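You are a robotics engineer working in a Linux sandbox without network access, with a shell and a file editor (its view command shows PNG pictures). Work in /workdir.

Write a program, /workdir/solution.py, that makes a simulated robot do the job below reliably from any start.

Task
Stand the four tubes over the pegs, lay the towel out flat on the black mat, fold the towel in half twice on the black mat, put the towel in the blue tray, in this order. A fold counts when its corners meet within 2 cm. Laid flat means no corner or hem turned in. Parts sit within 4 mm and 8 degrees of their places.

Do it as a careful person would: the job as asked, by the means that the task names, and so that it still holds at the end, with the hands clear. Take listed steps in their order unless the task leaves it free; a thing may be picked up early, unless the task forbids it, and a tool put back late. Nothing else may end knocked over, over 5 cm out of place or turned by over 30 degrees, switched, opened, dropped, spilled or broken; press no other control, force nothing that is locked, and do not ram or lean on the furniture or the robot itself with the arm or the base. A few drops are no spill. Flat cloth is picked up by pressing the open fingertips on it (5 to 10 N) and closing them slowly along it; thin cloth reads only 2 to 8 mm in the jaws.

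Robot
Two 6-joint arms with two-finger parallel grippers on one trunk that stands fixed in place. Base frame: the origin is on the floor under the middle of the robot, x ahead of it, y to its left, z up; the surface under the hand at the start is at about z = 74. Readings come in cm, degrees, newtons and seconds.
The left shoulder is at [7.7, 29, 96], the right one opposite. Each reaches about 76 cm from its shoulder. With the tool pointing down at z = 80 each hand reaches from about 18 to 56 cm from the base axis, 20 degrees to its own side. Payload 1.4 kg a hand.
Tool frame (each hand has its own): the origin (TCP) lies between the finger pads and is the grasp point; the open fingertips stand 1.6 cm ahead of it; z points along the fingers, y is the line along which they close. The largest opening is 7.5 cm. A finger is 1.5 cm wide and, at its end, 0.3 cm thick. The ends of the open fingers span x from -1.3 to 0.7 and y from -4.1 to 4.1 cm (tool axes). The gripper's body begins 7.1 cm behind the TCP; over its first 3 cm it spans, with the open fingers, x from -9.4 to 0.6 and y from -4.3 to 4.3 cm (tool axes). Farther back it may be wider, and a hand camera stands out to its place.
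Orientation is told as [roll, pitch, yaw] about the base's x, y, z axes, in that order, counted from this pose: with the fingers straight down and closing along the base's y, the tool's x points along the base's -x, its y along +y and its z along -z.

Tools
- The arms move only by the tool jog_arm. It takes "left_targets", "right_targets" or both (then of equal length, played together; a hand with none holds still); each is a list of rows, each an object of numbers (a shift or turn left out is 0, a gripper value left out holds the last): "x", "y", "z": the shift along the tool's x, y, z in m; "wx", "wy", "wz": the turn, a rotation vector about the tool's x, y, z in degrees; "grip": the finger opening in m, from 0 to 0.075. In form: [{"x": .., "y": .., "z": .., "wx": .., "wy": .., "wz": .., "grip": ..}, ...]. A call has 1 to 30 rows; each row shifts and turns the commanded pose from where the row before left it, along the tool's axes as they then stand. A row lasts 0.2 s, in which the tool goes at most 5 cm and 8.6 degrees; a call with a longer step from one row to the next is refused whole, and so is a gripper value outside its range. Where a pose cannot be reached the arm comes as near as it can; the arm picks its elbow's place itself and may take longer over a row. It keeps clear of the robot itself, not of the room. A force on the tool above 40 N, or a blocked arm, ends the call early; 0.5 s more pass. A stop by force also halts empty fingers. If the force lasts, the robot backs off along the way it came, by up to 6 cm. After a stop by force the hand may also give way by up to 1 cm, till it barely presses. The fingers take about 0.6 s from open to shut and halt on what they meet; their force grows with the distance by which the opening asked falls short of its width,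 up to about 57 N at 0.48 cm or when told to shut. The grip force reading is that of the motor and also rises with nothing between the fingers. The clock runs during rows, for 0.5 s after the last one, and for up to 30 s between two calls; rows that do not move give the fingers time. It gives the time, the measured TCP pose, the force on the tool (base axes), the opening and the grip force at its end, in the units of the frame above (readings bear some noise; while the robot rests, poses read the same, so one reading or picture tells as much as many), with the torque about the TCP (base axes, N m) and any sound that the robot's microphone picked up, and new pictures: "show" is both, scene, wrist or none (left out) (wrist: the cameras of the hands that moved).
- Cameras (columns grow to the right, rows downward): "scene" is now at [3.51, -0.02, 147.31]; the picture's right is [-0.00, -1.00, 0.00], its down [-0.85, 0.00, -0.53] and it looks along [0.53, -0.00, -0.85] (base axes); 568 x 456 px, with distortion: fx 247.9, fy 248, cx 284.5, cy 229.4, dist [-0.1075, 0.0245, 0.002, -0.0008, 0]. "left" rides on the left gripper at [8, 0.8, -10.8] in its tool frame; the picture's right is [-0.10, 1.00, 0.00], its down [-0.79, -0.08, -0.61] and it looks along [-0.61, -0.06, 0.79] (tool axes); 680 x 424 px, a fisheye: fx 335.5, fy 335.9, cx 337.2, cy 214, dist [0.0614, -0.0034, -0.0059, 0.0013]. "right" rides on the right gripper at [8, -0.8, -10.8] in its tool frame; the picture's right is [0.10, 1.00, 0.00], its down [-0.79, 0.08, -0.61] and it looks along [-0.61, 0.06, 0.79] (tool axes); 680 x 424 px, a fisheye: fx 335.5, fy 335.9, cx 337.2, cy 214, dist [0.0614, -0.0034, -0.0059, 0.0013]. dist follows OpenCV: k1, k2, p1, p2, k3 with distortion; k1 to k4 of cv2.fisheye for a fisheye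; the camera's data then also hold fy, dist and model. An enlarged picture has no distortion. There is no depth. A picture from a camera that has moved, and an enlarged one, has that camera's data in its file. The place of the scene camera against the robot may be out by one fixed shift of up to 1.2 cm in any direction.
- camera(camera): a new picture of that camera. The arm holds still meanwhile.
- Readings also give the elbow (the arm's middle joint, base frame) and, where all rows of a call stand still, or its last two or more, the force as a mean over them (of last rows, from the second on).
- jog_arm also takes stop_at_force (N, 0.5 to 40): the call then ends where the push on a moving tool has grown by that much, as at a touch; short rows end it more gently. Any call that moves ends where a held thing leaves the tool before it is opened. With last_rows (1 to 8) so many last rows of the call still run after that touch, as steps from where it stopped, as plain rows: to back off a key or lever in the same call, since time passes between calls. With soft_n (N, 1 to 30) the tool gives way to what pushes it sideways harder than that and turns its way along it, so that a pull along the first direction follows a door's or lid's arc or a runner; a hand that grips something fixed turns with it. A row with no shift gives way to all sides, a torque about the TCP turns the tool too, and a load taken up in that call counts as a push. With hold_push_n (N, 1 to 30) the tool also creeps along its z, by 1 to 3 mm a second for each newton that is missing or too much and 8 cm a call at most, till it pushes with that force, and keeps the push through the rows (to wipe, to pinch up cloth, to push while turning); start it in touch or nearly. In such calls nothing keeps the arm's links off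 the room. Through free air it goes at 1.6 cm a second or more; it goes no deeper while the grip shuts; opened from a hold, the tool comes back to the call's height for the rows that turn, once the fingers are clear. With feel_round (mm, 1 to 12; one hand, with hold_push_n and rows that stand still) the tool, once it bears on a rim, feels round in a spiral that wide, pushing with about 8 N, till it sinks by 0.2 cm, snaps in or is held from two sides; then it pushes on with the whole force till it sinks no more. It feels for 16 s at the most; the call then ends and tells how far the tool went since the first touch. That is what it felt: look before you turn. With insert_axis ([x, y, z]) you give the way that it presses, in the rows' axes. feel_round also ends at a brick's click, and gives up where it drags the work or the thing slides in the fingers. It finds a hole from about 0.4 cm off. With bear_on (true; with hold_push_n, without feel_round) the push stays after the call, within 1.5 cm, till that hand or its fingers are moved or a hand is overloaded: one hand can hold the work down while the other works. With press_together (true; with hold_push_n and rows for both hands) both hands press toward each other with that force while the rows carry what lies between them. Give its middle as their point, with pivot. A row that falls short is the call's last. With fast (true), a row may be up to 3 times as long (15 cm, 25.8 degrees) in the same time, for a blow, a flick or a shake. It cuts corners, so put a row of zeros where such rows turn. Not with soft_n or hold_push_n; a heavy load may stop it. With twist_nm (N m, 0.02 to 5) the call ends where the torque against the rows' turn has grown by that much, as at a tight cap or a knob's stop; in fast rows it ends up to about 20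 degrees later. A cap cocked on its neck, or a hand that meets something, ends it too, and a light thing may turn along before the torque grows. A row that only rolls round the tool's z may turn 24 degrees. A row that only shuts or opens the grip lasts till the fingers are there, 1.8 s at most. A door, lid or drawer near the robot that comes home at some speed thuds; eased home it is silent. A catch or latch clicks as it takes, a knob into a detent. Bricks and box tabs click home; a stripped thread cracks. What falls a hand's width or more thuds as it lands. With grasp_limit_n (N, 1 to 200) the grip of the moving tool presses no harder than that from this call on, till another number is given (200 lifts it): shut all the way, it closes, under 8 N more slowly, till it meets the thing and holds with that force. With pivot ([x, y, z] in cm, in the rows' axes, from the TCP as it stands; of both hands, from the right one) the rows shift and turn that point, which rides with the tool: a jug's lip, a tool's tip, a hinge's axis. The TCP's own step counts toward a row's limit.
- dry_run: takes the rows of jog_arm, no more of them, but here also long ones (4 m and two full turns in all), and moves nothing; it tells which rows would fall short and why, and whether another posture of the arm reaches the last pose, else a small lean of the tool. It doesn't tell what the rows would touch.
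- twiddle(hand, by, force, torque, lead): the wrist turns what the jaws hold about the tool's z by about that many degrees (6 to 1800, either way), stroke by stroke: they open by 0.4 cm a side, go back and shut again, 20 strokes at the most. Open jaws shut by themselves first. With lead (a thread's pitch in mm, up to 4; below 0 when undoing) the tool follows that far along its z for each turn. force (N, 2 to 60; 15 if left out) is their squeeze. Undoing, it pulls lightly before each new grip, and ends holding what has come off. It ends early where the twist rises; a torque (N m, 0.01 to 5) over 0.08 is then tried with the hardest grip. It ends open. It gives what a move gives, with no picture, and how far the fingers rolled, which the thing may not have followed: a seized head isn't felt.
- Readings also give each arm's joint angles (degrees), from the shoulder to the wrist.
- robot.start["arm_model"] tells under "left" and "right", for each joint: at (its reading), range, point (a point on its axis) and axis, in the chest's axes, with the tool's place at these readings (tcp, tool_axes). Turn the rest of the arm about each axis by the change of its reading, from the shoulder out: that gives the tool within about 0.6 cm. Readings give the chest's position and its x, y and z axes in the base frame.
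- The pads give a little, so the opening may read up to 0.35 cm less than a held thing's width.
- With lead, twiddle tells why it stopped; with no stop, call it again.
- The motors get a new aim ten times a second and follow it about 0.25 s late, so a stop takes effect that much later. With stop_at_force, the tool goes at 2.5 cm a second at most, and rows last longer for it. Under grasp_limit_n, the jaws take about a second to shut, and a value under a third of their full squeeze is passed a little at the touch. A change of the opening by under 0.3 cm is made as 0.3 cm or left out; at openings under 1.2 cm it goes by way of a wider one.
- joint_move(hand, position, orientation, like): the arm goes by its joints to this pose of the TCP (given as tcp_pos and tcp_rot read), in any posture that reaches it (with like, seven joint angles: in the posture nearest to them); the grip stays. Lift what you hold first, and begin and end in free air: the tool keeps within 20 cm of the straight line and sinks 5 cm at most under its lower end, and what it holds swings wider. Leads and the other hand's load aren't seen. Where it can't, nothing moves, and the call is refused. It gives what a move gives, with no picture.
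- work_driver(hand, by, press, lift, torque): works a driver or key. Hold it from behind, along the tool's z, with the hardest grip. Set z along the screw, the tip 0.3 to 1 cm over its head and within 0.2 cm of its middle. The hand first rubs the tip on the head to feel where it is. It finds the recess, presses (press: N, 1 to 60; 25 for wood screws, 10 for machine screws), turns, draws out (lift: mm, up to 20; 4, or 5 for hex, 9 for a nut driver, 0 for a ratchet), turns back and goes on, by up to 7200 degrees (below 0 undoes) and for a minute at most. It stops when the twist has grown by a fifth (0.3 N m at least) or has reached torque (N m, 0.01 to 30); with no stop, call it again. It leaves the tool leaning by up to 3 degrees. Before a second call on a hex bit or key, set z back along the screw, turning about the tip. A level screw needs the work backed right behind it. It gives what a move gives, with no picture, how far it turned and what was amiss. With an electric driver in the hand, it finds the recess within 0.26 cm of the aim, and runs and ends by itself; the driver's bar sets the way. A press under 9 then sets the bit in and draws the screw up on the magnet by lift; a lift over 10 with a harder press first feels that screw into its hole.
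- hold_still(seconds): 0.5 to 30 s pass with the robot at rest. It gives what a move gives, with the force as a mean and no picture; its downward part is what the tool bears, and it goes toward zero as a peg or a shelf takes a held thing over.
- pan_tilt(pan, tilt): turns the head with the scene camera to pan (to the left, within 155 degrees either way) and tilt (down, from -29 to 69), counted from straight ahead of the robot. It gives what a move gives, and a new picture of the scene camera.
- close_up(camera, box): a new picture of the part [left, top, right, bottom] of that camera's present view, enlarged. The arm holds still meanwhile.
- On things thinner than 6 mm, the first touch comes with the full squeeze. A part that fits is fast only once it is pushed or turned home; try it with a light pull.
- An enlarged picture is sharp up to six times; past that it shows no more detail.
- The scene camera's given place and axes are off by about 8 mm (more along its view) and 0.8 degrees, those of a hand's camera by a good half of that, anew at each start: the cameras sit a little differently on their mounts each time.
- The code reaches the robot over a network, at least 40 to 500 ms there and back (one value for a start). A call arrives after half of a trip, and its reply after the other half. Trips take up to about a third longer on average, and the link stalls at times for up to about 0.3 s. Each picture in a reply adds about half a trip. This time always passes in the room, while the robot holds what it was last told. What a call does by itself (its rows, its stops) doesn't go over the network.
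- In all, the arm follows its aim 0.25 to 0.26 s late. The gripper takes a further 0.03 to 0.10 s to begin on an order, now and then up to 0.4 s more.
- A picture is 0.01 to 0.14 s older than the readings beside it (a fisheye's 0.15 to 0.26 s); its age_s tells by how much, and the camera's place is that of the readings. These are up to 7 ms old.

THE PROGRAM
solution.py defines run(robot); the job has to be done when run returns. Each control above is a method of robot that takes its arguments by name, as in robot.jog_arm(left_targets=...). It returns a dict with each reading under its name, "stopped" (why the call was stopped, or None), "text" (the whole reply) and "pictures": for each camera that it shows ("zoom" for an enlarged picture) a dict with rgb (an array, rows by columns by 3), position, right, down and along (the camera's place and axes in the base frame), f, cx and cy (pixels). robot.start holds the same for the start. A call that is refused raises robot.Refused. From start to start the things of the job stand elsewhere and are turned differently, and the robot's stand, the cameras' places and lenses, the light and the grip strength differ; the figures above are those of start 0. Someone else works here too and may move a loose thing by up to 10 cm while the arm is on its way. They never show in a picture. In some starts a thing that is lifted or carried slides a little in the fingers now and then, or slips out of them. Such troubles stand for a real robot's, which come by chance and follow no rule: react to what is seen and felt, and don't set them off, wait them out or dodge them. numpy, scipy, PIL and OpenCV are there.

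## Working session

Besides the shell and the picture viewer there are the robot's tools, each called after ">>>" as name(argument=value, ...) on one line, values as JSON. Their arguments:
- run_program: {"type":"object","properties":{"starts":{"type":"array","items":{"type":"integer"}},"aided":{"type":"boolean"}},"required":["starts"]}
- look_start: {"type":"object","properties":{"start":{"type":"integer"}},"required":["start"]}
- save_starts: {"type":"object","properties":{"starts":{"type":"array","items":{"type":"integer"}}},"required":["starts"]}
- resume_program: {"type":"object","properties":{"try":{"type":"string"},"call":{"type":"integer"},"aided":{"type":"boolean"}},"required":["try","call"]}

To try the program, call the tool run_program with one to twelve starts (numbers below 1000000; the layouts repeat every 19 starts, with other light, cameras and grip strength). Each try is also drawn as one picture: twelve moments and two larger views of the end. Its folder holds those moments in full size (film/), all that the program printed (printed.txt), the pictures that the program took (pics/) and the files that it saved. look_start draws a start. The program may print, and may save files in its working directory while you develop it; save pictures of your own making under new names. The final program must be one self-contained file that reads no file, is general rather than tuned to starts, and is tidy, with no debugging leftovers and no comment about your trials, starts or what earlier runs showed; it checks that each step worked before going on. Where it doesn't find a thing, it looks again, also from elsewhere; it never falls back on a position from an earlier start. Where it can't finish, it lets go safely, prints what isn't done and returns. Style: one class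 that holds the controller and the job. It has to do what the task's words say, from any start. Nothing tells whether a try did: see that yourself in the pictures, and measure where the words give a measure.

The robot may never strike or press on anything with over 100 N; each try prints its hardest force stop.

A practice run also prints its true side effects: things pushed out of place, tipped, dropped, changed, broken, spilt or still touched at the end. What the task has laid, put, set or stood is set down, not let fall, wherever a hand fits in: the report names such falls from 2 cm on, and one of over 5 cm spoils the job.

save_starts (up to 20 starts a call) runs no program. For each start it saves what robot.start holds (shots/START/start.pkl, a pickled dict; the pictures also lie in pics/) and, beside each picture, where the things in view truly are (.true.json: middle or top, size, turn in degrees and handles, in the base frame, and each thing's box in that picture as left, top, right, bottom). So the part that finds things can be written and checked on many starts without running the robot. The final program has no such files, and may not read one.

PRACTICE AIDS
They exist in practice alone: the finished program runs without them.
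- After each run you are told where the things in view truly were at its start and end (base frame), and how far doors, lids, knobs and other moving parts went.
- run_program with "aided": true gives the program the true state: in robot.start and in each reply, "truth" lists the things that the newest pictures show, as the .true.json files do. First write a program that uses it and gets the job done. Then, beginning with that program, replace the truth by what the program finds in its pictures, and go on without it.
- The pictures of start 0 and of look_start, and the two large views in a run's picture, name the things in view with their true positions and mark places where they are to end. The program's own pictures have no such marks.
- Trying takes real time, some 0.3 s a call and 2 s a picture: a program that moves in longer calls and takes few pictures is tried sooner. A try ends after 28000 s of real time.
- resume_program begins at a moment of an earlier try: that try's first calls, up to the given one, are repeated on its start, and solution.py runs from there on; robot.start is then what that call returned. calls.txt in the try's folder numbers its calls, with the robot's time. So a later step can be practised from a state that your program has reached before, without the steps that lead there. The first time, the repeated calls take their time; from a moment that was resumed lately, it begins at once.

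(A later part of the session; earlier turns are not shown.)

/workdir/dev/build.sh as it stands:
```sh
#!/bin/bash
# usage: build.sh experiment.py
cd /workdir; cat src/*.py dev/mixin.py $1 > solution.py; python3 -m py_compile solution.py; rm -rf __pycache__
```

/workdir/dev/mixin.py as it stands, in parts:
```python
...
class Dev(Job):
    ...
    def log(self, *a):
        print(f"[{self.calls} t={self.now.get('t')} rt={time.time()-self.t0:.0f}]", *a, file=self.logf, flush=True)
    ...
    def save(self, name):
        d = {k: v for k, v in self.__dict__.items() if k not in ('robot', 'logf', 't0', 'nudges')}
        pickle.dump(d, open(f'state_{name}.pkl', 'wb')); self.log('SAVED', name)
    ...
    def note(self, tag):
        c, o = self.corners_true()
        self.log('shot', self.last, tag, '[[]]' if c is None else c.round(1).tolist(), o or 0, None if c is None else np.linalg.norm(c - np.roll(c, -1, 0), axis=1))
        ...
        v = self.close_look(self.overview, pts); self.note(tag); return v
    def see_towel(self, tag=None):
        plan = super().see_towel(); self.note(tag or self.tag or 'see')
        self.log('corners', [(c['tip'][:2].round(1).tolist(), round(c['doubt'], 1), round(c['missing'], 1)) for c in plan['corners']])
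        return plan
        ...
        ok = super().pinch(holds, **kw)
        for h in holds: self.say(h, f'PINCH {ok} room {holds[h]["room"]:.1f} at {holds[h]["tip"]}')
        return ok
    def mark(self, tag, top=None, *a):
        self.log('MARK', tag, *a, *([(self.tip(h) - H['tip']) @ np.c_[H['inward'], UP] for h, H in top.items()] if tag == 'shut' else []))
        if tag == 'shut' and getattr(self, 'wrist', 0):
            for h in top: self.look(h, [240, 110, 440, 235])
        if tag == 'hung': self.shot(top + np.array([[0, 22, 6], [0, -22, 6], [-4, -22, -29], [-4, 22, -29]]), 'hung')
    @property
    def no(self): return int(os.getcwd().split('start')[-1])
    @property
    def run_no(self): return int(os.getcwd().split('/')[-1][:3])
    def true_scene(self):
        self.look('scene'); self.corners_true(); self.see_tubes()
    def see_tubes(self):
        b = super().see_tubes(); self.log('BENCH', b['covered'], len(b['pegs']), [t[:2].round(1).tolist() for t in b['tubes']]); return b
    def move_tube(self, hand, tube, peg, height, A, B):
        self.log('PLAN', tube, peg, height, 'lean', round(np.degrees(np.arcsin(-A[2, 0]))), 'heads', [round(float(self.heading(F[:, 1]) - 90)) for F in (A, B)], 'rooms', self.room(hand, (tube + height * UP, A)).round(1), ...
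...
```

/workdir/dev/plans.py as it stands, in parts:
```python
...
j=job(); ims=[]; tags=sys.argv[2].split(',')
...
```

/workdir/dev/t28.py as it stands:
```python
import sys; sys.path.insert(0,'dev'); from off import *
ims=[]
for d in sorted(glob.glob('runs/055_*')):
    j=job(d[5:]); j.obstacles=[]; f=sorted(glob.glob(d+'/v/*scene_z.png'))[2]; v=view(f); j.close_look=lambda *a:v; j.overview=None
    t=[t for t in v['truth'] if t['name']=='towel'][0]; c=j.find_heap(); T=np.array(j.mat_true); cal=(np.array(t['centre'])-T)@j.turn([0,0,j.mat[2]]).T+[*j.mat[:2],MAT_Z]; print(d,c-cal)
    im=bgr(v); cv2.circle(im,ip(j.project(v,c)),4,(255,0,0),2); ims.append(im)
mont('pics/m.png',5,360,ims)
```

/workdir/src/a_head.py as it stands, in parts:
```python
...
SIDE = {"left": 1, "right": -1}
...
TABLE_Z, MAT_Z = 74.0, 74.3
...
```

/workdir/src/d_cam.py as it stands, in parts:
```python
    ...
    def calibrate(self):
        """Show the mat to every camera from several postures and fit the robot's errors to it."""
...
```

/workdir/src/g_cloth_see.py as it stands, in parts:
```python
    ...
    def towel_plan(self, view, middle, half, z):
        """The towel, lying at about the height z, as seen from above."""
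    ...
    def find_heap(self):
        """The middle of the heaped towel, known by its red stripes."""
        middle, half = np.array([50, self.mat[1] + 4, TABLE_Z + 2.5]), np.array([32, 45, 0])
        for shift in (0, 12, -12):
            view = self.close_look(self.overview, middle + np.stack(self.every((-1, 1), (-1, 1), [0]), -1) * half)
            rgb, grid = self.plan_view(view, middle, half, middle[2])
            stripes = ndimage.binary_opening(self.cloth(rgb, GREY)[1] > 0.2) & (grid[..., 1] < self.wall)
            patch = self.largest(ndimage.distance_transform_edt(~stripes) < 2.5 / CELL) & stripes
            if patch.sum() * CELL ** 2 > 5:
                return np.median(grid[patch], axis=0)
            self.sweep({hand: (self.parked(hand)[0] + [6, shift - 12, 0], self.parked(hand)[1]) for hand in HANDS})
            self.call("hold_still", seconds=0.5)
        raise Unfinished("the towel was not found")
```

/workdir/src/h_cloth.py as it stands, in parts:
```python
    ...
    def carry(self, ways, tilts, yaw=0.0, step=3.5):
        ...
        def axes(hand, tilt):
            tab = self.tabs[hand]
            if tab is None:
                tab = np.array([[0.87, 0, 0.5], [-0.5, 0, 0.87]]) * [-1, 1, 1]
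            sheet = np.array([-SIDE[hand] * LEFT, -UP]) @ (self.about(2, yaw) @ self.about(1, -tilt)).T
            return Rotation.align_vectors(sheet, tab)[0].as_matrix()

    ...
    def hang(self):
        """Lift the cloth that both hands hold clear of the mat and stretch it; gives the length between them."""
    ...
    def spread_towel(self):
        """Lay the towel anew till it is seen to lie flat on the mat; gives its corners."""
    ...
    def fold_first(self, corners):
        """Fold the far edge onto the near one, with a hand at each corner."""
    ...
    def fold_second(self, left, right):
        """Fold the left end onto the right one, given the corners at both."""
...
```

```bash
cd /workdir; cat src/e_tubes_see.py src/f_tubes.py; ls runs/055_start*/v | head -40; cat dev/e26.py dev/plans.py dev/story.py
```

```text
    # ------------------------------------------------------------ seeing the tubes

    def hull(self, view, profile, foot, axis=UP):
        """Pixels on the rings (height, radius) of a round thing."""
        ring = self.level(np.arange(0, 360, 10)) @ Rotation.align_vectors([axis], [UP])[0].as_matrix().T
        return self.project(view, (foot + profile[:, :1, None] * axis + profile[:, 1:, None] * ring).reshape(-1, 3))

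    def amber(self, view):
        """How much more amber than blue each pixel is."""
        _, over_red, over_blue = self.tints(view["rgb"])
        return over_blue - over_red

    def fit_round(self, view, shade, profile, foot, axis, doubt):
        """Fit a round thing to the edges at which a shade falls off: its foot, its axis and how much of it was seen.

        doubt tells how far off its position and its two tilts may be.
        """
        square = Rotation.align_vectors([axis], [UP])[0].as_matrix()

        def placed(x):
            return foot + x[:3], square @ self.turn([*x[3:], 0]) @ UP

        per_cm, x = view["f"] / self.length(foot - view["place"][0]), np.zeros(5)
        colours = np.sqrt(np.moveaxis(cv2.GaussianBlur(view["rgb"], (0, 0), 1), -1, 0) / GREY)
        for reach in (1.2, 0.6, 0.3, 0.15, 0.1):
            pixels = self.hull(view, profile, *placed(x))
            order = cv2.convexHull(pixels.astype(np.float32), returnPoints=False).ravel()
            sides = np.diff(pixels[np.r_[order, order[0]]], axis=0)
            way = np.r_[0, np.cumsum(self.length(sides))]
            side, part = np.divmod(np.interp(np.arange(100) / 100 * way[-1], way, np.arange(len(way))), 1)
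            side = side.astype(int)
            out = self.unit(sides[side]) @ [[0, -1], [1, 0]]

            def rim(x):
                corners = self.hull(view, profile, *placed(x))[order]
                return corners[side] + part[:, None] * (np.roll(corners, -1, 0) - corners)[side]

            steps = np.arange(-reach, reach, 0.02) * per_cm
            lines = rim(x)[:, None] + steps[:, None] * out[:, None]
            values = [ndimage.map_coordinates(image, lines.T[::-1], order=1, cval=np.nan).T for image in (shade, *colours)]
            fall, *changes = np.nan_to_num(-ndimage.gaussian_filter1d(values, 1.5, order=1, mode="nearest"))
            if reach < 0.5:
                fall = np.linalg.norm(changes, axis=0) * np.linspace(0.7, 1.3, len(steps))
            edges, seen = lines[np.arange(100), fall.argmax(1)], fall.max(1) > min(0.025, 0.6 * np.median(fall.max(1)))

            def misses(x):
                miss = ((rim(x) - edges) * out).sum(1)[seen] / per_cm / (reach / 4)
                return np.r_[0.25 * miss / (1 + miss ** 2) ** 0.35, x / doubt]

            x = least_squares(misses, x, method="lm", ftol=1e-4).x
        return *placed(x), np.mean(seen & (np.abs(((rim(x) - edges) * out).sum(1)) < 0.04 * per_cm))

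    def fit_tube(self, view, foot, axis=UP, doubt=(1, 1, 0.01, 0.01, 0.01)):
        """Foot, axis and share seen of a tube that is near the given place, or None if there is none."""
        amber = self.amber(view)
        foot, axis, seen = self.fit_round(view, np.clip(amber, 0, 1.3), TUBE, foot, axis, doubt)
        return (foot, axis, seen) if self.share(view, amber > 0.6, foot + np.outer(range(1, 7), axis)) > 0.3 else None

    def fit_peg(self, view, foot, doubt=(1, 1, 0.01, 0.01, 0.01), reach=0.0):
        """The foot of a free peg that is near the given place, sought that far around; None if there is none."""
        blue = -self.amber(view)
        shifts = np.stack(self.every(*[np.arange(-reach, reach + 0.1, 0.2)] * 2, [0]), -1)
        body = (np.linspace(0.2, 3.3, 6)[:, None, None] * UP + 0.6 * self.level(np.arange(0, 360, 60))).reshape(-1, 3)
        foot = foot + shifts[np.argmax(self.share(view, blue > 0.5, foot + shifts[:, None] + body) - 0.03 * self.length(shifts))]
        foot = self.fit_round(view, np.clip(blue, -0.2, 1), PEG, foot, UP, doubt)[0]
        return foot if self.share(view, blue > 0.5, foot + np.outer([1.3, 2, 2.6, 3.2], UP)) > 0.45 else None

    def find_pegs(self, view):
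        """The feet of the four pegs, told from the drainer's white base; none if that is not seen."""
        light, over_red, over_blue = self.tints(view["rgb"])
        table, around = self.table_top(view)
        white = (light > 1.3 * np.median(light[table])) & (np.abs(over_red) < 0.1) & (np.abs(over_blue) < 0.17)
        base = self.largest(ndimage.binary_opening(white & around, iterations=2))
        if not base.any():
            return []
        points = self.at_height(view, np.argwhere(base)[:, ::-1], BASE_Z - 0.4)[:, :2].astype(np.float32)
        middle, size, yaw = cv2.minAreaRect(points)
        if not 10 < min(size) <= max(size) < 14.5:
            return []
        return list([*middle, BASE_Z] + PEG_SPACING / np.sqrt(2) * self.level(yaw + np.arange(45, 360, 90)))

    def share(self, view, mask, points):
        """Which share of sets of points a mask covers."""
        pixels = np.moveaxis(self.project(view, points), -1, 0)[::-1]
        return ndimage.map_coordinates(mask.astype(np.float32), pixels, order=1).mean(-1)

    def see_tubes(self):
        """A new look at the bench: the free pegs, and the feet of the tubes that stand on the table."""
        x, y = self.every(np.arange(17, 82, 0.3), self.mat[1] - np.arange(8, 47, 0.3))
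        grid = np.c_[x, y, np.full(len(x), TABLE_Z)]
        view = self.close_look(self.overview, np.r_[grid, grid + 8 * UP])
        amber, (_, over_red, over_blue) = self.amber(view), self.tints(view["rgb"])
        brown = ndimage.binary_closing((over_red < -0.22) & (amber > 0.7), iterations=2)
        glass = np.where(brown, 1, np.where(amber > 0.12, 0.45, -1))
        inner = (np.arange(0.8, 6, 1)[:, None, None] * UP + 0.7 * self.level(np.arange(0, 360, 60))).reshape(-1, 3)
        spots, free, tubes, self.obstacles = self.find_pegs(view), [], [], []

        def explain(foot):
            foot = (self.fit_tube(view, foot) or [foot])[0]
            hull = cv2.convexHull(self.hull(view, TUBE + [0, 0.15], foot).astype(np.int32))
            cv2.fillConvexPoly(glass, hull, 0.4)
            self.obstacles.append((*foot[:2], TUBE[0, 1], foot[2] + TUBE[-1, 0]))
            return foot

        for spot in spots:
            foot = self.fit_peg(view, spot)
            if foot is not None:
                free.append(foot)
                self.obstacles.append((*foot[:2], PEG[0, 1], BASE_Z + PEG[-1, 0]))
            elif self.share(view, brown, spot + inner[6:]) > 0.5:
                explain(spot)
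        covered = len(self.obstacles) - len(free)
        grid = grid[self.share(view, brown, grid[:, None] + 2 * UP) * self.share(view, self.table_top(view)[1], grid[:, None]) > 0]
        for _ in range(4 if len(grid) else 0):
            beyond = self.share(view, glass, grid[:, None] + np.outer([-2.8, 9.3], UP))
            score = self.share(view, glass, grid[:, None] + inner) - 0.05 * beyond
            if score.max() > 0.56:
                tubes.append(explain(grid[score.argmax()]))
        return dict(covered=covered, pegs=free, tubes=tubes, view=view, glass=glass)

    # ---------------------------------------------------------- handling the tubes

    def tube_grip(self, hand, tube, peg):
        """How to hold a tube so that there is room both where it stands and at its peg.

        Gives a cost, how high the tube is gripped, and the tool's axes at both places.
        """
        height, lean, heading = np.meshgrid((3.8, 4.5, 5.2), range(-30, 61, 5), range(-120, 121, 10), indexing="ij")
        frames, costs = self.axes(heading, lean), []
        for foot in (tube, peg):
            bearing, low = self.bearing(hand, foot), foot + height[..., None] * UP
            room = np.minimum(self.room(hand, (low, frames)), self.room(hand, (low + 6 * UP + 0.5 * self.level(bearing), frames)))
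            costs.append(0.1 * np.abs(heading - bearing) + 0.15 * np.abs(lean - 25) + 3 * height + 20 * np.maximum(ROOM - room, 0))
        total = costs[0].min(-1) + costs[1].min(-1)
        best = np.unravel_index(total.argmin(), total.shape)
        return total[best], height[best][0], *(frames[best][cost[best].argmin()] for cost in costs)

    def wrist_look(self, hand, foot, height):
        """An enlarged picture, from the hand, of what stands that high on a point."""
        return self.close_look(self.look(hand), foot + np.stack(self.every((-2.5, 2.5), (-2.5, 2.5), (-0.5, height)), -1))

    def holds_tube(self, hand):
        return abs(self.now[hand + "_width"] - 2 * TUBE[0, 1]) < 0.5

    def held_tube(self, hand):
        """Foot and axis of the tube in the hand."""
        p, frame = self.pose(hand)
        return p + frame @ self.tube[0], frame @ self.tube[1]

    def note_tube(self, hand, foot, axis):
        p, frame = self.pose(hand)
        self.tube = (foot - p) @ frame, axis @ frame

    def review_tube(self, hand, view):
        """See how the tube sits in the fingers now: it may have slid or swung."""
        (p, frame), (foot, axis), fits = self.pose(hand), self.tube, []
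        for slid, swung in ((0, 0), (1.2, 0), (2.4, 0), (-1.2, 0), (0, 13), (0, 26), (0, -13), (0, -26)):
            axes = frame @ self.about(1, swung)
            fit = self.fit_tube(view, p + axes @ (foot - slid * axis), axes @ axis, (0.3, 0.3, 1, 2, 2))
            if fit is not None:
                fits.append((fit[2] - 0.04 * bool(slid) - 0.08 * bool(swung), *fit[:2]))
        if fits:
            self.note_tube(hand, *max(fits, key=lambda fit: fit[0])[1:])

    def upright(self, foot, frame):
        """The pose, near the given axes, that stands the held tube on a point."""
        frame = Rotation.align_vectors([UP], [frame @ self.tube[1]])[0].as_matrix() @ frame
        return foot - frame @ self.tube[0], frame

    def take_tube(self, hand, foot, height, frame):
        """Look at a tube from the hand and grip it; True if it is then held."""
        self.sweep({hand: (foot + 15 * UP, frame)}, grip=5)
        self.move(hand, (foot + 11 * UP, frame))
        fit = self.fit_tube(self.wrist_look(hand, foot, 7), foot, doubt=(0.5, 0.5, 0.5, 0.01, 0.01))
        if fit is None or fit[2] < 0.2:
            return False
        for above, step in ((9, 2), (height, 1.2)):
            self.move(hand, (fit[0] + above * UP, frame), step=step)
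            self.settle(hand)
        self.grip({hand: 0})
        self.note_tube(hand, fit[0], UP)
        self.tube[0][1] = 0
        return self.holds_tube(hand)

    def carry_tube(self, hand, foot, frame):
        """Lift the held tube over all that stands on the table and bring it above a point."""
        top = max(obstacle[3] for obstacle in self.obstacles) + 3.5
        self.move(hand, self.upright(np.r_[self.held_tube(hand)[0][:2], top], self.aim(hand)[1]), step=2)
        self.sweep({hand: self.upright(np.r_[foot[:2], top], frame)})
        self.call("hold_still", seconds=0.5)
        if not self.holds_tube(hand):
            raise Blocked("the tube slipped out of the fingers")
        self.review_tube(hand, self.wrist_look(hand, self.held_tube(hand)[0] - 2 * UP, 9))

    def seat_tube(self, hand, peg, frame):
        """Line the held tube up with a peg and lower it; True if the peg is then well inside it."""
        lean = np.degrees(np.arcsin(-frame[2, 0]))
        in_sight = np.interp(lean, (40, 58), (6, 4.8)) * UP + np.interp(lean, (-25, 20), (4, 0)) * np.cross(frame[:, 1], UP)
        circling = 0.4 * self.level(np.arange(16) * 45) + np.linspace(2.8, 1.3, 16)[:, None] * UP
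        for _ in range(3):
            self.move(hand, self.upright(peg + in_sight, frame), step=1.2)
            self.settle(hand, within=0.3)
            view = self.wrist_look(hand, peg, 14)
            peg = self.fit_peg(view, peg, (1, 1, 0.4, 0.01, 0.01), 2)
            if peg is None:
                return False
            self.review_tube(hand, view)
            aim = peg - PEG_BIAS * self.unit(peg - view["place"][0])
            self.move(hand, self.upright(aim + 4.5 * UP, frame), step=0.6)
            self.settle(hand, within=0.15)
            self.move(hand, *(self.upright(aim + shift, frame) for shift in (2.8 * UP, *circling, UP, -0.5 * UP)), step=0.6)
            self.review_tube(hand, self.wrist_look(hand, peg, 9))
            off = self.held_tube(hand)[0] - peg
            if off[2] < 2.2 and self.length(off[:2]) < 1.2:
                return True
            self.move(hand, self.upright(peg + 5 * UP, frame), step=1.2)
        return False

    def leave_tube(self, hand):
        """Open the fingers and take them up off the tube."""
        p, frame = self.aim(hand)
        self.grip({hand: 4.2})
        self.move(hand, (p + 7 * UP, frame), step=1.5)
        self.tube = None

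    def move_tube(self, hand, tube, peg, height, taking, setting):
        """Stand a tube over a peg, or, failing that, back where it was."""
        try:
            if self.take_tube(hand, tube, height, taking):
                self.carry_tube(hand, peg, setting)
                if self.seat_tube(hand, peg, setting):
                    self.leave_tube(hand)
        except Blocked as trouble:
            print("with a tube:", trouble)
        if self.holds_tube(hand):
            self.carry_tube(hand, tube, taking)
            self.move(hand, self.upright(tube + 2 * UP, taking), step=2)
            self.move(hand, self.upright(tube - 0.5 * UP, taking), step=0.7)
        if self.tube is not None:
            self.leave_tube(hand)

    def draw_drainer(self, hand, peg, tubes):
        """Draw the drainer a little toward the arm by its nearest peg, but not into a tube."""
        _, height, frame, _ = self.tube_grip(hand, peg - 2 * UP, peg - 2 * UP)
        p = peg + (height - 2) * UP
        way = np.clip(self.length(peg - tubes).min() - 6.5, 0, 3.5) * self.level(self.bearing(hand, peg))
        self.sweep({hand: (p + 9 * UP, frame)}, grip=4.2)
        self.move(hand, (p + 4 * UP, frame), (p, frame), step=1.2)
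        self.grip({hand: 0})
        self.move(hand, (p - way, frame), step=0.5)
        self.leave_tube(hand)

    def stand_tubes(self, hand="right"):
        """Put tubes on the pegs, the farthest peg first, till all four are seen to be covered."""
        self.squeeze([hand], 40)
        drawn = False
        for _ in range(12):
            self.park(hand)
            bench = self.see_tubes()
            if bench["covered"] < 4 and not (bench["pegs"] and bench["tubes"]):
                p, frame = self.parked(hand)
                self.sweep({hand: (p - 12 * LEFT, frame)})
                self.call("hold_still", seconds=0.5)
                bench = self.see_tubes()
            if bench["covered"] == 4:
                self.squeeze([hand], 200)
                return
            if not (bench["pegs"] and bench["tubes"]):
                continue
            pegs = sorted(bench["pegs"], key=lambda peg: self.length(peg - ARM_BASE[hand]))
            elbow = self.joints_for(hand, (pegs[-1] + 9 * UP, self.axes(self.bearing(hand, pegs[-1]), 55)))[2]
            if elbow < JOINT_LOW[2] + 6 and not drawn:
                self.draw_drainer(hand, pegs[0], bench["tubes"])
                drawn = True
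                continue
            grips = [(*self.tube_grip(hand, tube, pegs[-1]), tube) for tube in bench["tubes"]]
            _, *grip, tube = min(grips, key=lambda grip: grip[0] - 0.05 * grip[-1][0])
            self.move_tube(hand, tube, pegs[-1], *grip)
        raise Unfinished("not all of the tubes stand over pegs")

runs/055_start76/v:
0005_scene.pkl
0005_scene.png
0006_scene_z.pkl
0006_scene_z.png
0009_left.pkl
0009_left.png
0012_left.pkl
0012_left.png
0015_left.pkl
0015_left.png
0018_left.pkl
0018_left.png
0021_left.pkl
0021_left.png
0024_left.pkl
0024_left.png
0027_left.pkl
0027_left.png
0031_right.pkl
0031_right.png
0034_right.pkl
0034_right.png
0037_right.pkl
0037_right.png
0040_right.pkl
0040_right.png
0043_right.pkl
0043_right.png
0046_right.pkl
0046_right.png
0049_right.pkl
0049_right.png
0051_scene.pkl
0051_scene.png
0052_scene_z.pkl
0052_scene_z.png
0053_scene_z.pkl
0053_scene_z.png
0056_right.pkl
def edge_hold(j,hand,point,inward,deep=2.5,opening=3.5,dip=1.5,other=None):
    off,flip,lean=j.every(range(-20,21,10),(90,-90),range(-30,61,10))
    hd=j.heading(inward)+off; U=j.level(hd); F=j.axes(hd+flip,lean)
    F=Rotation.from_rotvec(-dip*np.cross(UP,U),degrees=True).as_matrix()@F
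    tips=np.r_[point[:2],MAT_Z]+(deep-opening/2)*U
    cost=0.3*np.abs(lean)+np.abs(off)-5*j.level(hd+flip)@j.level(j.bearing(hand,tips[0]))
    i,room=j.best(hand,[tips,tips+7*UP],F,cost,other)
    j.log('hold',hand,off[i],flip[i],lean[i],room)
    return dict(tip=tips[i],frame=F[i],room=room,tab=None,opening=opening,inward=U[i])
def fold_over(j,holds,ends,shape,step=2.0):
    ways={}
    for h,H in holds.items():
        a,b=H['tip'],ends[h]; L=j.length(b-a); axis=np.cross(j.unit(b-a),UP); F=H['frame']; ways[h]=[]
        for s,z,t in shape:
            ways[h].append(j.easy(h,a+s*(b-a)+max(z*L,1.2)*UP,j.turn(-t*axis)@H['frame'],F)); F=ways[h][-1][1]
    j.glide(ways,step); j.settle(*holds)
    for h in holds: j.say(h,'end')
def release(j,holds,back,low=0.7,far=3.5):
    j.grip(dict.fromkeys(holds,1.5)); ways={}
    for h in holds:
        p,F=j.aim(h); t=p+F@FINGERTIP; t[2]=MAT_Z; ways[h]=[]
        for s,z in ((0.7,low+0.2),(far/2,low),(far,low),(far+0.5,3),(far-1,10)):
            ways[h].append(j.easy(h,t+s*back+z*UP,F)); F=ways[h][-1][1]
    j.glide({h:w[:4] for h,w in ways.items()},1.0); j.glide({h:w[4:] for h,w in ways.items()}); j.park(*holds)
def in_tool(j,hands,tag):
    if j.wrist:
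        for h in hands: j.look(h,[277,140,397,215])
    j.look('scene'); C=j.corners_true()[0]
    for h in hands:
        t=j.tip(h); c=C[np.argmin(j.length(C-t))]; j.log('TAB',tag,h,(c-t)@j.pose(h)[1],j.now[h+'_width'],j.now[h+'_gripper_force'])

def anchor(j,h,p,other=None):
    hd,ln=j.every(j.bearing(h,p)+np.arange(-60,61,20),range(0,41,10)); F=j.axes(hd,ln)
    F=F[j.best(h,[p,p+8*UP],F,0.3*abs(ln-20)+0.1*abs(hd-j.bearing(h,p)),other)[0]]
    j.sweep({h:j.at_tip(p+7*UP,F)},grip=0); j.move(h,j.at_tip(p+1.5*UP,F)); j.move(h,j.at_tip(p+0.2*UP,F),step=0.8); j.follow({h:[j.goal[h]]},press=12)
    return F
def main(j):
    j.restore('054_start65','fold2'); j.wrist=1; h='right'
    plan=j.see_towel('a'); P=plan['grid'][plan['cloth']]; x=(P[:,0].max()+P[:,0].min())/2
    Q=P[abs(P[:,0]-x)<2]; a=np.array([x,Q[:,1].min(),MAT_Z]); b=np.array([x,Q[:,1].max(),MAT_Z]); j.log(a,b)
    mode=j.run_no-60; p=b-5*LEFT
    if mode==0:
        tilt=66; w=3.5; F=j.axes(0,0,tilt); low=F[:,1]*-np.sign(F[2,1]); at=lambda p:j.at_tip(p-(w/2+0.15)*low,F)
        G=anchor(j,'left',p,at(a))
        j.sweep({h:at(a-2*LEFT+7*UP)},grip=w); j.move(h,at(a-2*LEFT+1.2*UP),step=2.5); j.settle(h); j.move(h,at(a-2*LEFT+0.1*UP),step=0.5)
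        j.log('lowtip',j.tip(h)+(w/2+.15)*low-a); j.say(h,'under')
        j.follow({h:[j.joints_for(h,at(a+s*LEFT+0.1*UP)) for s in np.arange(-2,3.1,0.5)]},press=1); j.say(h,'under'); j.look(h,[240,110,440,235])
        j.log('lowtip',j.tip(h)+(w/2+.15)*low-a)
        j.grip({h:0}); j.say(h,'shut'); j.look(h,[240,110,440,235]); tilts=(35,10)
    else:
        holds={h:edge_hold(j,h,a,LEFT,deep=1.6,opening=3.0,dip=7)}; holds[h]['tip']+=0.3*UP
        G=anchor(j,'left',p,j.at_tip(holds[h]['tip'],holds[h]['frame'])); j.pinch(holds); in_tool(j,holds,'lift'); tilts=(0,0)
    j.move('left',j.at_tip(p+8*UP,G)); j.park('left')
    t=j.tip(h); t[2]=MAT_Z
    j.move(h,j.at_tip(t+[0,-3,4],j.axes(0,0,tilts[0])),j.at_tip(t+[0,-10,5],j.axes(0,0,tilts[1])),step=1.5); j.see_towel('drag'); F=j.axes(0,0,0)
    j.move(h,j.at_tip(t+[0,-14,1.2],F),step=1.5); j.grip({h:3}); j.move(h,j.at_tip(t+[0,-16,3],F),j.at_tip(t+[0,-15,8],F),step=1.5); j.park(h)
    j.see_towel('end'); j.save('end')
exec(open('/workdir/dev/t7.py').read().split("if __name__")[0])
# plans.py pattern tags cols width
j=job(); ims=[]; tags=sys.argv[2].split(',')
for r in sorted(glob.glob('runs/'+sys.argv[1])):
    C=cases(r[5:])
    for t in tags:
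        k=-1
        if ':' in t: t,k=t.split(':'); k=int(k)
        c=[c for c in C if c[1]==t]
        if not c or k>=len(c): ims.append(np.zeros((44,50,3),np.uint8)); continue
        f,tag,c,o=c[k]; v=view(f); j.mat=v['mat']; text=f'{r[5:8]}:{r[14:]} {tag} {o}'
        if tag.startswith(('hung','hang','raw')):
            im=bgr(v); im=cv2.copyMakeBorder(im,0,max(0,int(im.shape[1]*.88)-im.shape[0]),0,max(0,int(im.shape[0]/.88)-im.shape[1]),0); cv2.putText(im,text,(3,16),0,0.6,(0,255,255),1); ims.append(im)
        else:
            plan=j.towel_plan(v); ims.append(draw_plan(plan,j.corners(plan),c if c.size else None,text))
mont('pics/m.png',int(sys.argv[3]),int(sys.argv[4]),ims)
import sys,glob,re
for r in sorted(glob.glob('/workdir/runs/'+sys.argv[1])):
    out=[]
    for l in open(r+'/log.txt'):
        if m:=re.search(r'shot \S+ (\w+) \[\[.*\]\] ([\d.]+)',l):
            if m[1]!='hung': out.append(f"| {m[1]}={m[2]}")
        elif m:=re.search(r'STYLE \((.*?)\) (.*)',l): out.append('S'+m[1].replace(', ','/')+('e' if 'True' in m[2] else ''))
        elif m:=re.search(r'PINCH.* w ([\d.]+)',l): out.append(m[1])
        elif m:=re.search(r'MARK hung ([\d.]+)',l): out.append(f"w{float(m[1]):.0f}")
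        elif m:=re.search(r'BLOCKED (.*)',l): out.append('SLIP' if 'left the tool' in m[1] else 'BLOCK:'+m[1][:60])
        elif 'CRASH' in l: out.append('CRASH')
    print(r[-11:],' '.join(out))
```

```bash
cd /workdir; cat old/src_062/h_cloth.py; cat dev/t7.py | head -30; cat dev/sub.py; ls runs/055_start76/v | grep scene_z.png
```

```text
    # ---------------------------------------------------------- handling the towel

    def corner_hold(self, hand, corner, toward=None, other=None, style=(1.2, 1.2, 3.5, 0)):
        """How to pinch a corner, with one fingertip on the cloth and one just beside it.

        toward is the direction of the edge that is to be stretched between the hands, if that is known.
        """
        beside, deeper, opening, kind = style
        edges = corner["edges"] if toward is None else corner["edges"][np.argsort(-corner["edges"] @ toward)]
        middle = self.heading(edges.sum(0))
        off, flip, lean = self.every(range(-45, 46, 15), (90, -90), range(-30, 61, 10))
        inward, frames = self.level(middle + off), self.axes(middle + off + flip, lean)
        tips = np.r_[corner["tip"][:2], MAT_Z] + beside * edges.sum(0) + (deeper - opening / 2) * inward
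        cost = 0.3 * np.abs(lean - 10) - 5 * self.level(middle + off + flip) @ self.level(self.bearing(hand, tips[0]))
        if toward is None:
            cost += 0.3 * np.abs(off)
        elif kind == 0:
            cost += 20 * inward @ edges[0] + 30 * (frames[..., 0] @ (edges[0] - edges[1]) > 0)
        else:
            cost += 20 * inward @ edges[1] + 30 * (frames[..., 0] @ (edges[0] - edges[1]) > 0)
        i, room = self.best(hand, [tips, tips + 7 * UP], frames, cost, other)
        lifted = self.turn(90 * np.cross(UP, inward[i]))
        tab = None if toward is None else edges @ lifted.T @ frames[i]
        return dict(tip=tips[i], frame=frames[i], room=room, tab=tab, opening=opening, inward=inward[i], off=off[i])

    def pinch(self, holds, force=10):
        """Press the open fingertips down, close them slowly and lift a little.

        True if all hands then hold cloth.
        """
        def above(height):
            return {hand: self.at_tip(hold["tip"] + height * UP, hold["frame"]) for hand, hold in holds.items()}

        opening = max(hold["opening"] for hold in holds.values())
        self.sweep(above(7), grip=opening)
        self.glide({hand: [pose] for hand, pose in above(1.2).items()}, step=2.5)
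        self.settle(*holds, within=0.25, tries=3)
        self.glide({hand: [pose] for hand, pose in above(0).items()}, step=0.7)
        self.follow({hand: [self.goal[hand]] for hand in holds}, press=force)
        self.squeeze(holds, 7.5)
        self.grip(dict.fromkeys(holds, 0))
        self.squeeze(holds, 200)
        self.mark("shut", holds)
        self.tabs.update({hand: hold["tab"] for hand, hold in holds.items()})
        self.glide({hand: [self.at_tip(self.tip(hand) + 2 * UP, hold["frame"])] for hand, hold in holds.items()}, step=1.5)
        return all(self.holding(hand) for hand in holds)

    def holding(self, hand):
        return 0.05 < self.now[hand + "_width"] < 2

    def sheet_axes(self, hand, along, away):
        """Tool axes with which the held edge leaves the jaws in one direction and the cloth in the other."""
        tab = self.tabs.get(hand)
        if tab is None:
            tab = np.array([[0, -SIDE[hand] * 0.87, 0.5], [0, SIDE[hand] * 0.5, 0.87]])
        return Rotation.align_vectors([along, away], tab)[0].as_matrix()

    def carry(self, ways, tilts, step=3.5):
        """Lead the fingertips through points (hand: list), the cloth leaving the jaws tilted that far ahead."""
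        poses = {}
        for hand, tips in ways.items():
            poses[hand], frame = [], self.aim(hand)[1]
            for tip, tilt in zip(tips, np.broadcast_to(tilts, len(tips))):
                wanted = self.sheet_axes(hand, -SIDE[hand] * LEFT, self.about(1, -tilt) @ -UP)
                poses[hand].append(self.easy(hand, tip, wanted, frame))
                frame = poses[hand][-1][1]
        self.glide(poses, step)

    def span(self):
        return self.length(self.tip("left") - self.tip("right"))

    def abreast(self, middles, width):
        """Ways for both hands, that far apart, about a way of the middle between them."""
        return {hand: np.array(middles) + SIDE[hand] * width / 2 * LEFT for hand in HANDS}

    def stretch(self, middle, width):
        """Draw the hands apart from a width till the cloth between them is taut, and give its length."""
        while width - self.span() < 1.2 and width < 44:
            width += 2
            self.carry(self.abreast([middle], width), 20, step=1)
        return self.span()

    def home(self):
        """Where the middle of the spread towel's near edge belongs."""
        return np.array([np.clip(41, self.mat[0] - 4, self.mat[0] + 4) - TOWEL[1] / 2, self.mat[1] + 1.5, MAT_Z])

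    def hang(self):
        """Lift the cloth that both hands hold clear of the mat, stretch it, and give the length between them."""
        width = np.clip(self.span() - 3, 17, 27)
        top = self.home() + [24, 0, TOWEL[0] + 4]
        self.carry({hand: [self.tip(hand) + 14 * UP, way[0]] for hand, way in self.abreast([top], width).items()}, (0, 20))
        return self.stretch(top, width)

    def lay(self, width, depth):
        """Fling the hanging cloth, which is that wide and deep, onto the mat toward the robot."""
        near = self.home() - (depth - TOWEL[1]) / 2 * AHEAD + AHEAD
        near[0] = max(near[0], 27)
        top = near + [depth + 3, 0, depth + 4]
        self.carry(self.abreast([top], width), 20)
        self.call("hold_still", seconds=0.5)
        self.mark("hung", top, width)
        way = near + np.array([[0.9, 0, 1.03], [0.62, 0, 0.75], [0.32, 0, 0.38], [0.05, 0, 0.11]]) * [depth + 3, 0, depth]
        self.carry(self.abreast(way, width), 30, step=FLING)
        self.carry(self.abreast([near + 2 * UP], width), 40, step=1.5)

    def trail(self, hand):
        """Let the cloth hang from one hand and fling it onto the mat toward that hand's side."""
        middle = np.array([min(self.mat[0] + 2, 45), self.mat[1], MAT_Z])
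        way = middle + np.array([[0, -12, 38], [0, -9, 35], [0, 0, 26], [0, 10, 16], [0, 19, 8]]) * [1, SIDE[hand], 1]
        self.tabs[hand] = None
        self.carry({hand: [np.r_[self.tip(hand)[:2], way[0, 2] - 6], way[0]]}, 30)
        self.call("hold_still", seconds=0.5)
        self.carry({hand: way[1:]}, 30, step=FLING)

    def let_go(self, *hands, away=-AHEAD):
        """Open the fingers, slip them off the cloth's edge and park."""
        self.grip(dict.fromkeys(hands, 3.0))
        ways = {}
        for hand in hands:
            p, frame = self.aim(hand)
            tip = p + frame @ FINGERTIP
            ways[hand] = [self.at_tip(tip + away + 2.5 * UP, frame), self.easy(hand, tip + 12 * UP, frame)]
            self.tabs.pop(hand, None)
        self.glide(ways, step=2.5)
        self.park(*hands)

    def tips(self, plan):
        """The open corners, and the other points that stick out."""
        found = list(plan["corners"])
        for direction in self.level(np.arange(0, 360, 45)):
            tip = self.farthest(plan, direction)
            if all(self.length(tip["tip"] - known["tip"]) > 4 for known in found):
                found.append(tip)
        return found

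    def pair(self, plan, **style):
        """Holds for both hands at the two tips that promise most: best the ends of a long edge."""
        pairs = []
        for left, right in itertools.permutations(self.tips(plan), 2):
            apart, toward = self.length(right["tip"] - left["tip"]), self.unit(right["tip"] - left["tip"])
            edge = min((left["edges"] @ toward).max(), (-right["edges"] @ toward).max()) > 0.87
            cost = (left["doubt"] + right["doubt"] - 2 * edge - 3 * edge * (abs(apart - TOWEL[0]) < 4)
                    + 0.3 * max(22 - apart, 0) + toward[1] - 0.02 * (left["tip"][0] + right["tip"][0]))
            if apart > 15 and toward[1] < 0.3:
                pairs.append((cost, left, right, toward if edge else None))
        for _, left, right, toward in sorted(pairs, key=lambda pair: pair[0]):
            first = self.corner_hold("left", left, toward, **style)
            second = self.corner_hold("right", right, None if toward is None else -toward,
                                      self.at_tip(first["tip"], first["frame"]), **style)
            if min(first["room"], second["room"]) > 0.5:
                return {"left": first, "right": second}
        return None

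    def mark(self, *a):
        pass

exec(open('/workdir/dev/off.py').read())
import re
def cases(pat):
    out=[]
    for r in sorted(glob.glob('runs/'+pat)):
        if not os.path.exists(r+'/log.txt'): continue
        for l in open(r+'/log.txt'):
            m=re.search(r'shot (\S+) (\w*) (\[\[.*\]\]) ([\d.]+)',l)
            if m: out.append((r+'/'+m[1],m[2],np.array(json.loads(m[3])),float(m[4])))
    return out
if __name__=='__main__':
    j=job(); ims=[]
    C=[c for c in cases('026*') if c[1]=='trail'][:8]+[c for c in cases('026_start4[0257]') if c[1]=='pass1']
    for f,tag,c,o in C:
        v=view(f); rgb,grid=j.plan_view(v,v['mat'][:2],(19,23)); im=rgb[:,:,::-1].copy()
        for k,p in enumerate(c):
            q=ip(((p[:2]-grid[0,0,:2])/CELL)[::-1]); cv2.circle(im,q,4,(255,0,0),1); cv2.putText(im,str(k),(q[0]+5,q[1]),0,0.5,(255,100,0),1)
        ims.append(im[::-1,::-1].copy() if 0 else im)
    mont('pics/m.png',4,460,ims)
def sub(f,a,b):
    s=open(f).read(); assert s.count(a)==1,(f,a,s.count(a)); open(f,'w').write(s.replace(a,b))
def method(f,name,new):
    s=open(f).read(); a=s.index(f'    def {name}(')
    if s[:a].endswith('    @staticmethod\n'): a-=len('    @staticmethod\n')
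    import re
    m=re.search(r'\n\n    (def |@|# ---)',s[a+20:]); b=len(s) if not m else a+20+m.start()+2
    open(f,'w').write(s[:a]+new.strip('\n')+('\n\n' if new.strip() else '')+s[b:])
0006_scene_z.png
0052_scene_z.png
0053_scene_z.png
0079_scene_z.png
0105_scene_z.png
0131_scene_z.png
0160_scene_z.png
```

```bash
cd /workdir; python3 - <<'E'
import sys; sys.path.insert(0,'dev'); from sub import *
sub('src/h_cloth.py',"tab = np.array([[0.87, 0, 0.5], [-0.5, 0, 0.87]]) * [-1, 1, 1]","tab = np.array([[0, -SIDE[hand] * 0.87, 0.5], [0, SIDE[hand] * 0.5, 0.87]])")
f='dev/mixin.py'
sub(f,"""    def see_towel(self, tag=None):
        plan = super().see_towel(); self.note(tag or self.tag or 'see')
        self.log('corners', """,'''    def hang(self):
        w = super().hang(); self.log('MARK hung', w); return w
    def trail(self, hand):
        self.log('TRAIL', hand, self.now[hand + '_width']); super().trail(hand)
    def put_down(self):
        self.log('BLOCKED', sys.exc_info()[1]); super().put_down()
    def see_towel(self, z=MAT_Z + 0.3, tag=None):
        plan = super().see_towel(z); self.note(tag or self.tag or 'see')
        self.log('corners', round(plan['area']), ''')
s=open(f).read(); a=s.index("    def mark("); b=s.index("    @property\n    def no")
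open(f,'w').write(s[:a]+s[b:])
sub('dev/t28.py',"[2]; v=view","[1]; v=view")
sub('dev/plans.py',"plan=j.towel_plan(v); ims","plan=j.towel_plan(v,j.mat[:2]+[3,0],j.mat[3:]+[6,2.5],MAT_Z+.3); ims")
E
python3 dev/t28.py
cat > dev/e28.py <<'E'
def main(j):
    j.calibrate(); j.true_scene(); j.save('cal')
    C=j.spread_towel(); j.log('FLAT',C.round(1).tolist()); j.save('flat')
    j.tag='fold1'
    ok=j.fold_first(C); plan=j.see_towel(); j.save('fold1')
    if ok:
        j.tag='fold2'; j.fold_second(C[0],C[1]); j.see_towel(); j.save('fold2')
E
dev/build.sh dev/e28.py
```

```text
runs/055_start76 [-0.29 -3.48  0.6 ]
runs/055_start77 [ 0.04 -3.34  0.6 ]
runs/055_start78 [-0.34 -4.63  0.6 ]
runs/055_start81 [-0.36 -3.83  0.6 ]
runs/055_start83 [-0.05 -3.7   0.6 ]
runs/055_start84 [ 1.64 -3.3   0.6 ]
runs/055_start87 [ 0.8  -4.14  0.6 ]
runs/055_start88 [-0.32 -4.09  0.6 ]
runs/055_start90 [ 1.23 -3.42  0.6 ]
runs/055_start91 [ 0.22 -4.3   0.6 ]
```

View /workdir/pics/m.png

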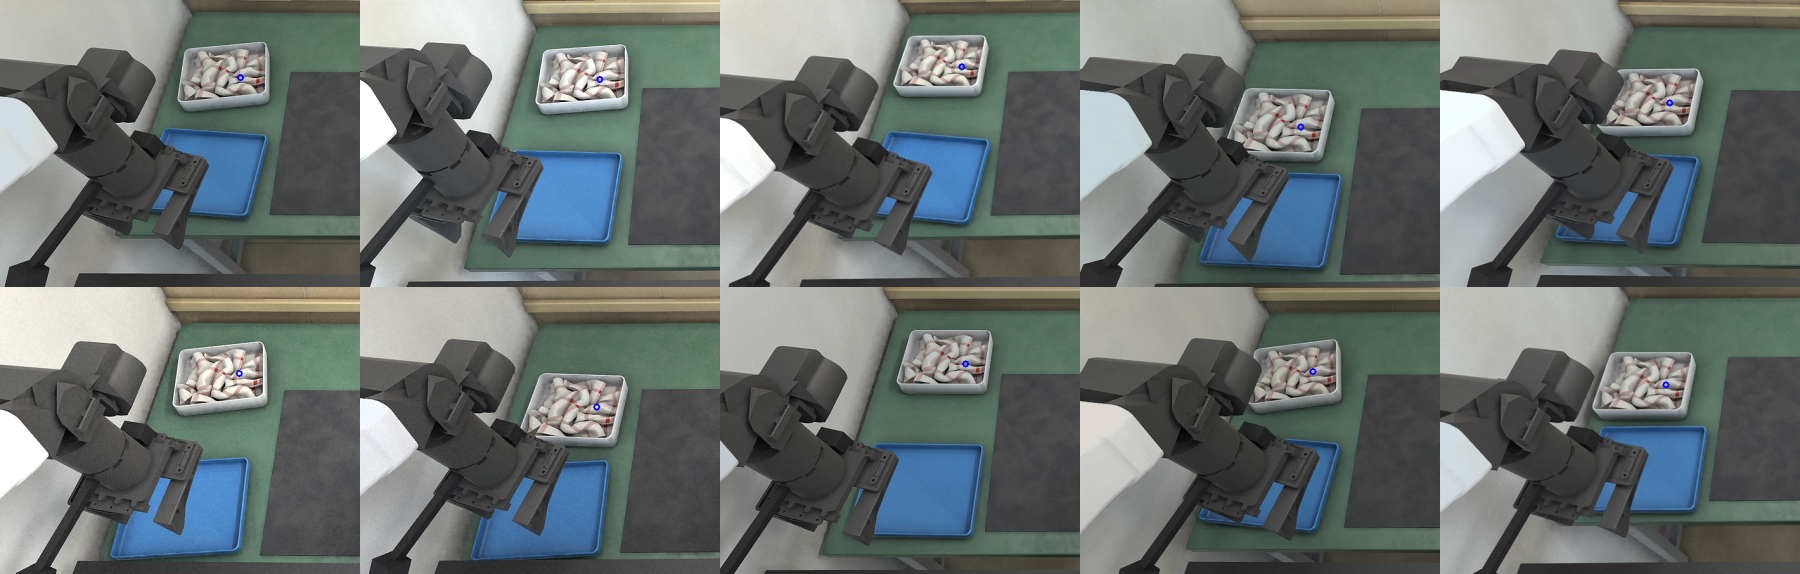

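```bash
cd /workdir; python3 - <<'E'
import sys; sys.path.insert(0,'dev'); from sub import *
sub('src/g_cloth_see.py',"return np.median(grid[patch], axis=0)","return np.percentile(grid[patch], (2, 98), axis=0).mean(0)")
E
python3 dev/t28.py; dev/build.sh dev/e28.py
```

```text
runs/055_start76 [ 0.06 -1.16  0.6 ]
runs/055_start77 [ 0.34 -0.64  0.6 ]
runs/055_start78 [ 0.26 -1.48  0.6 ]
runs/055_start81 [-0.26 -1.16  0.6 ]
runs/055_start83 [ 0.25 -0.65  0.6 ]
runs/055_start84 [ 1.54 -0.45  0.6 ]
runs/055_start87 [-0.4  -1.39  0.6 ]
runs/055_start88 [ 0.38 -0.87  0.6 ]
runs/055_start90 [ 0.83 -2.82  0.6 ]
runs/055_start91 [ 0.42 -0.65  0.6 ]
```

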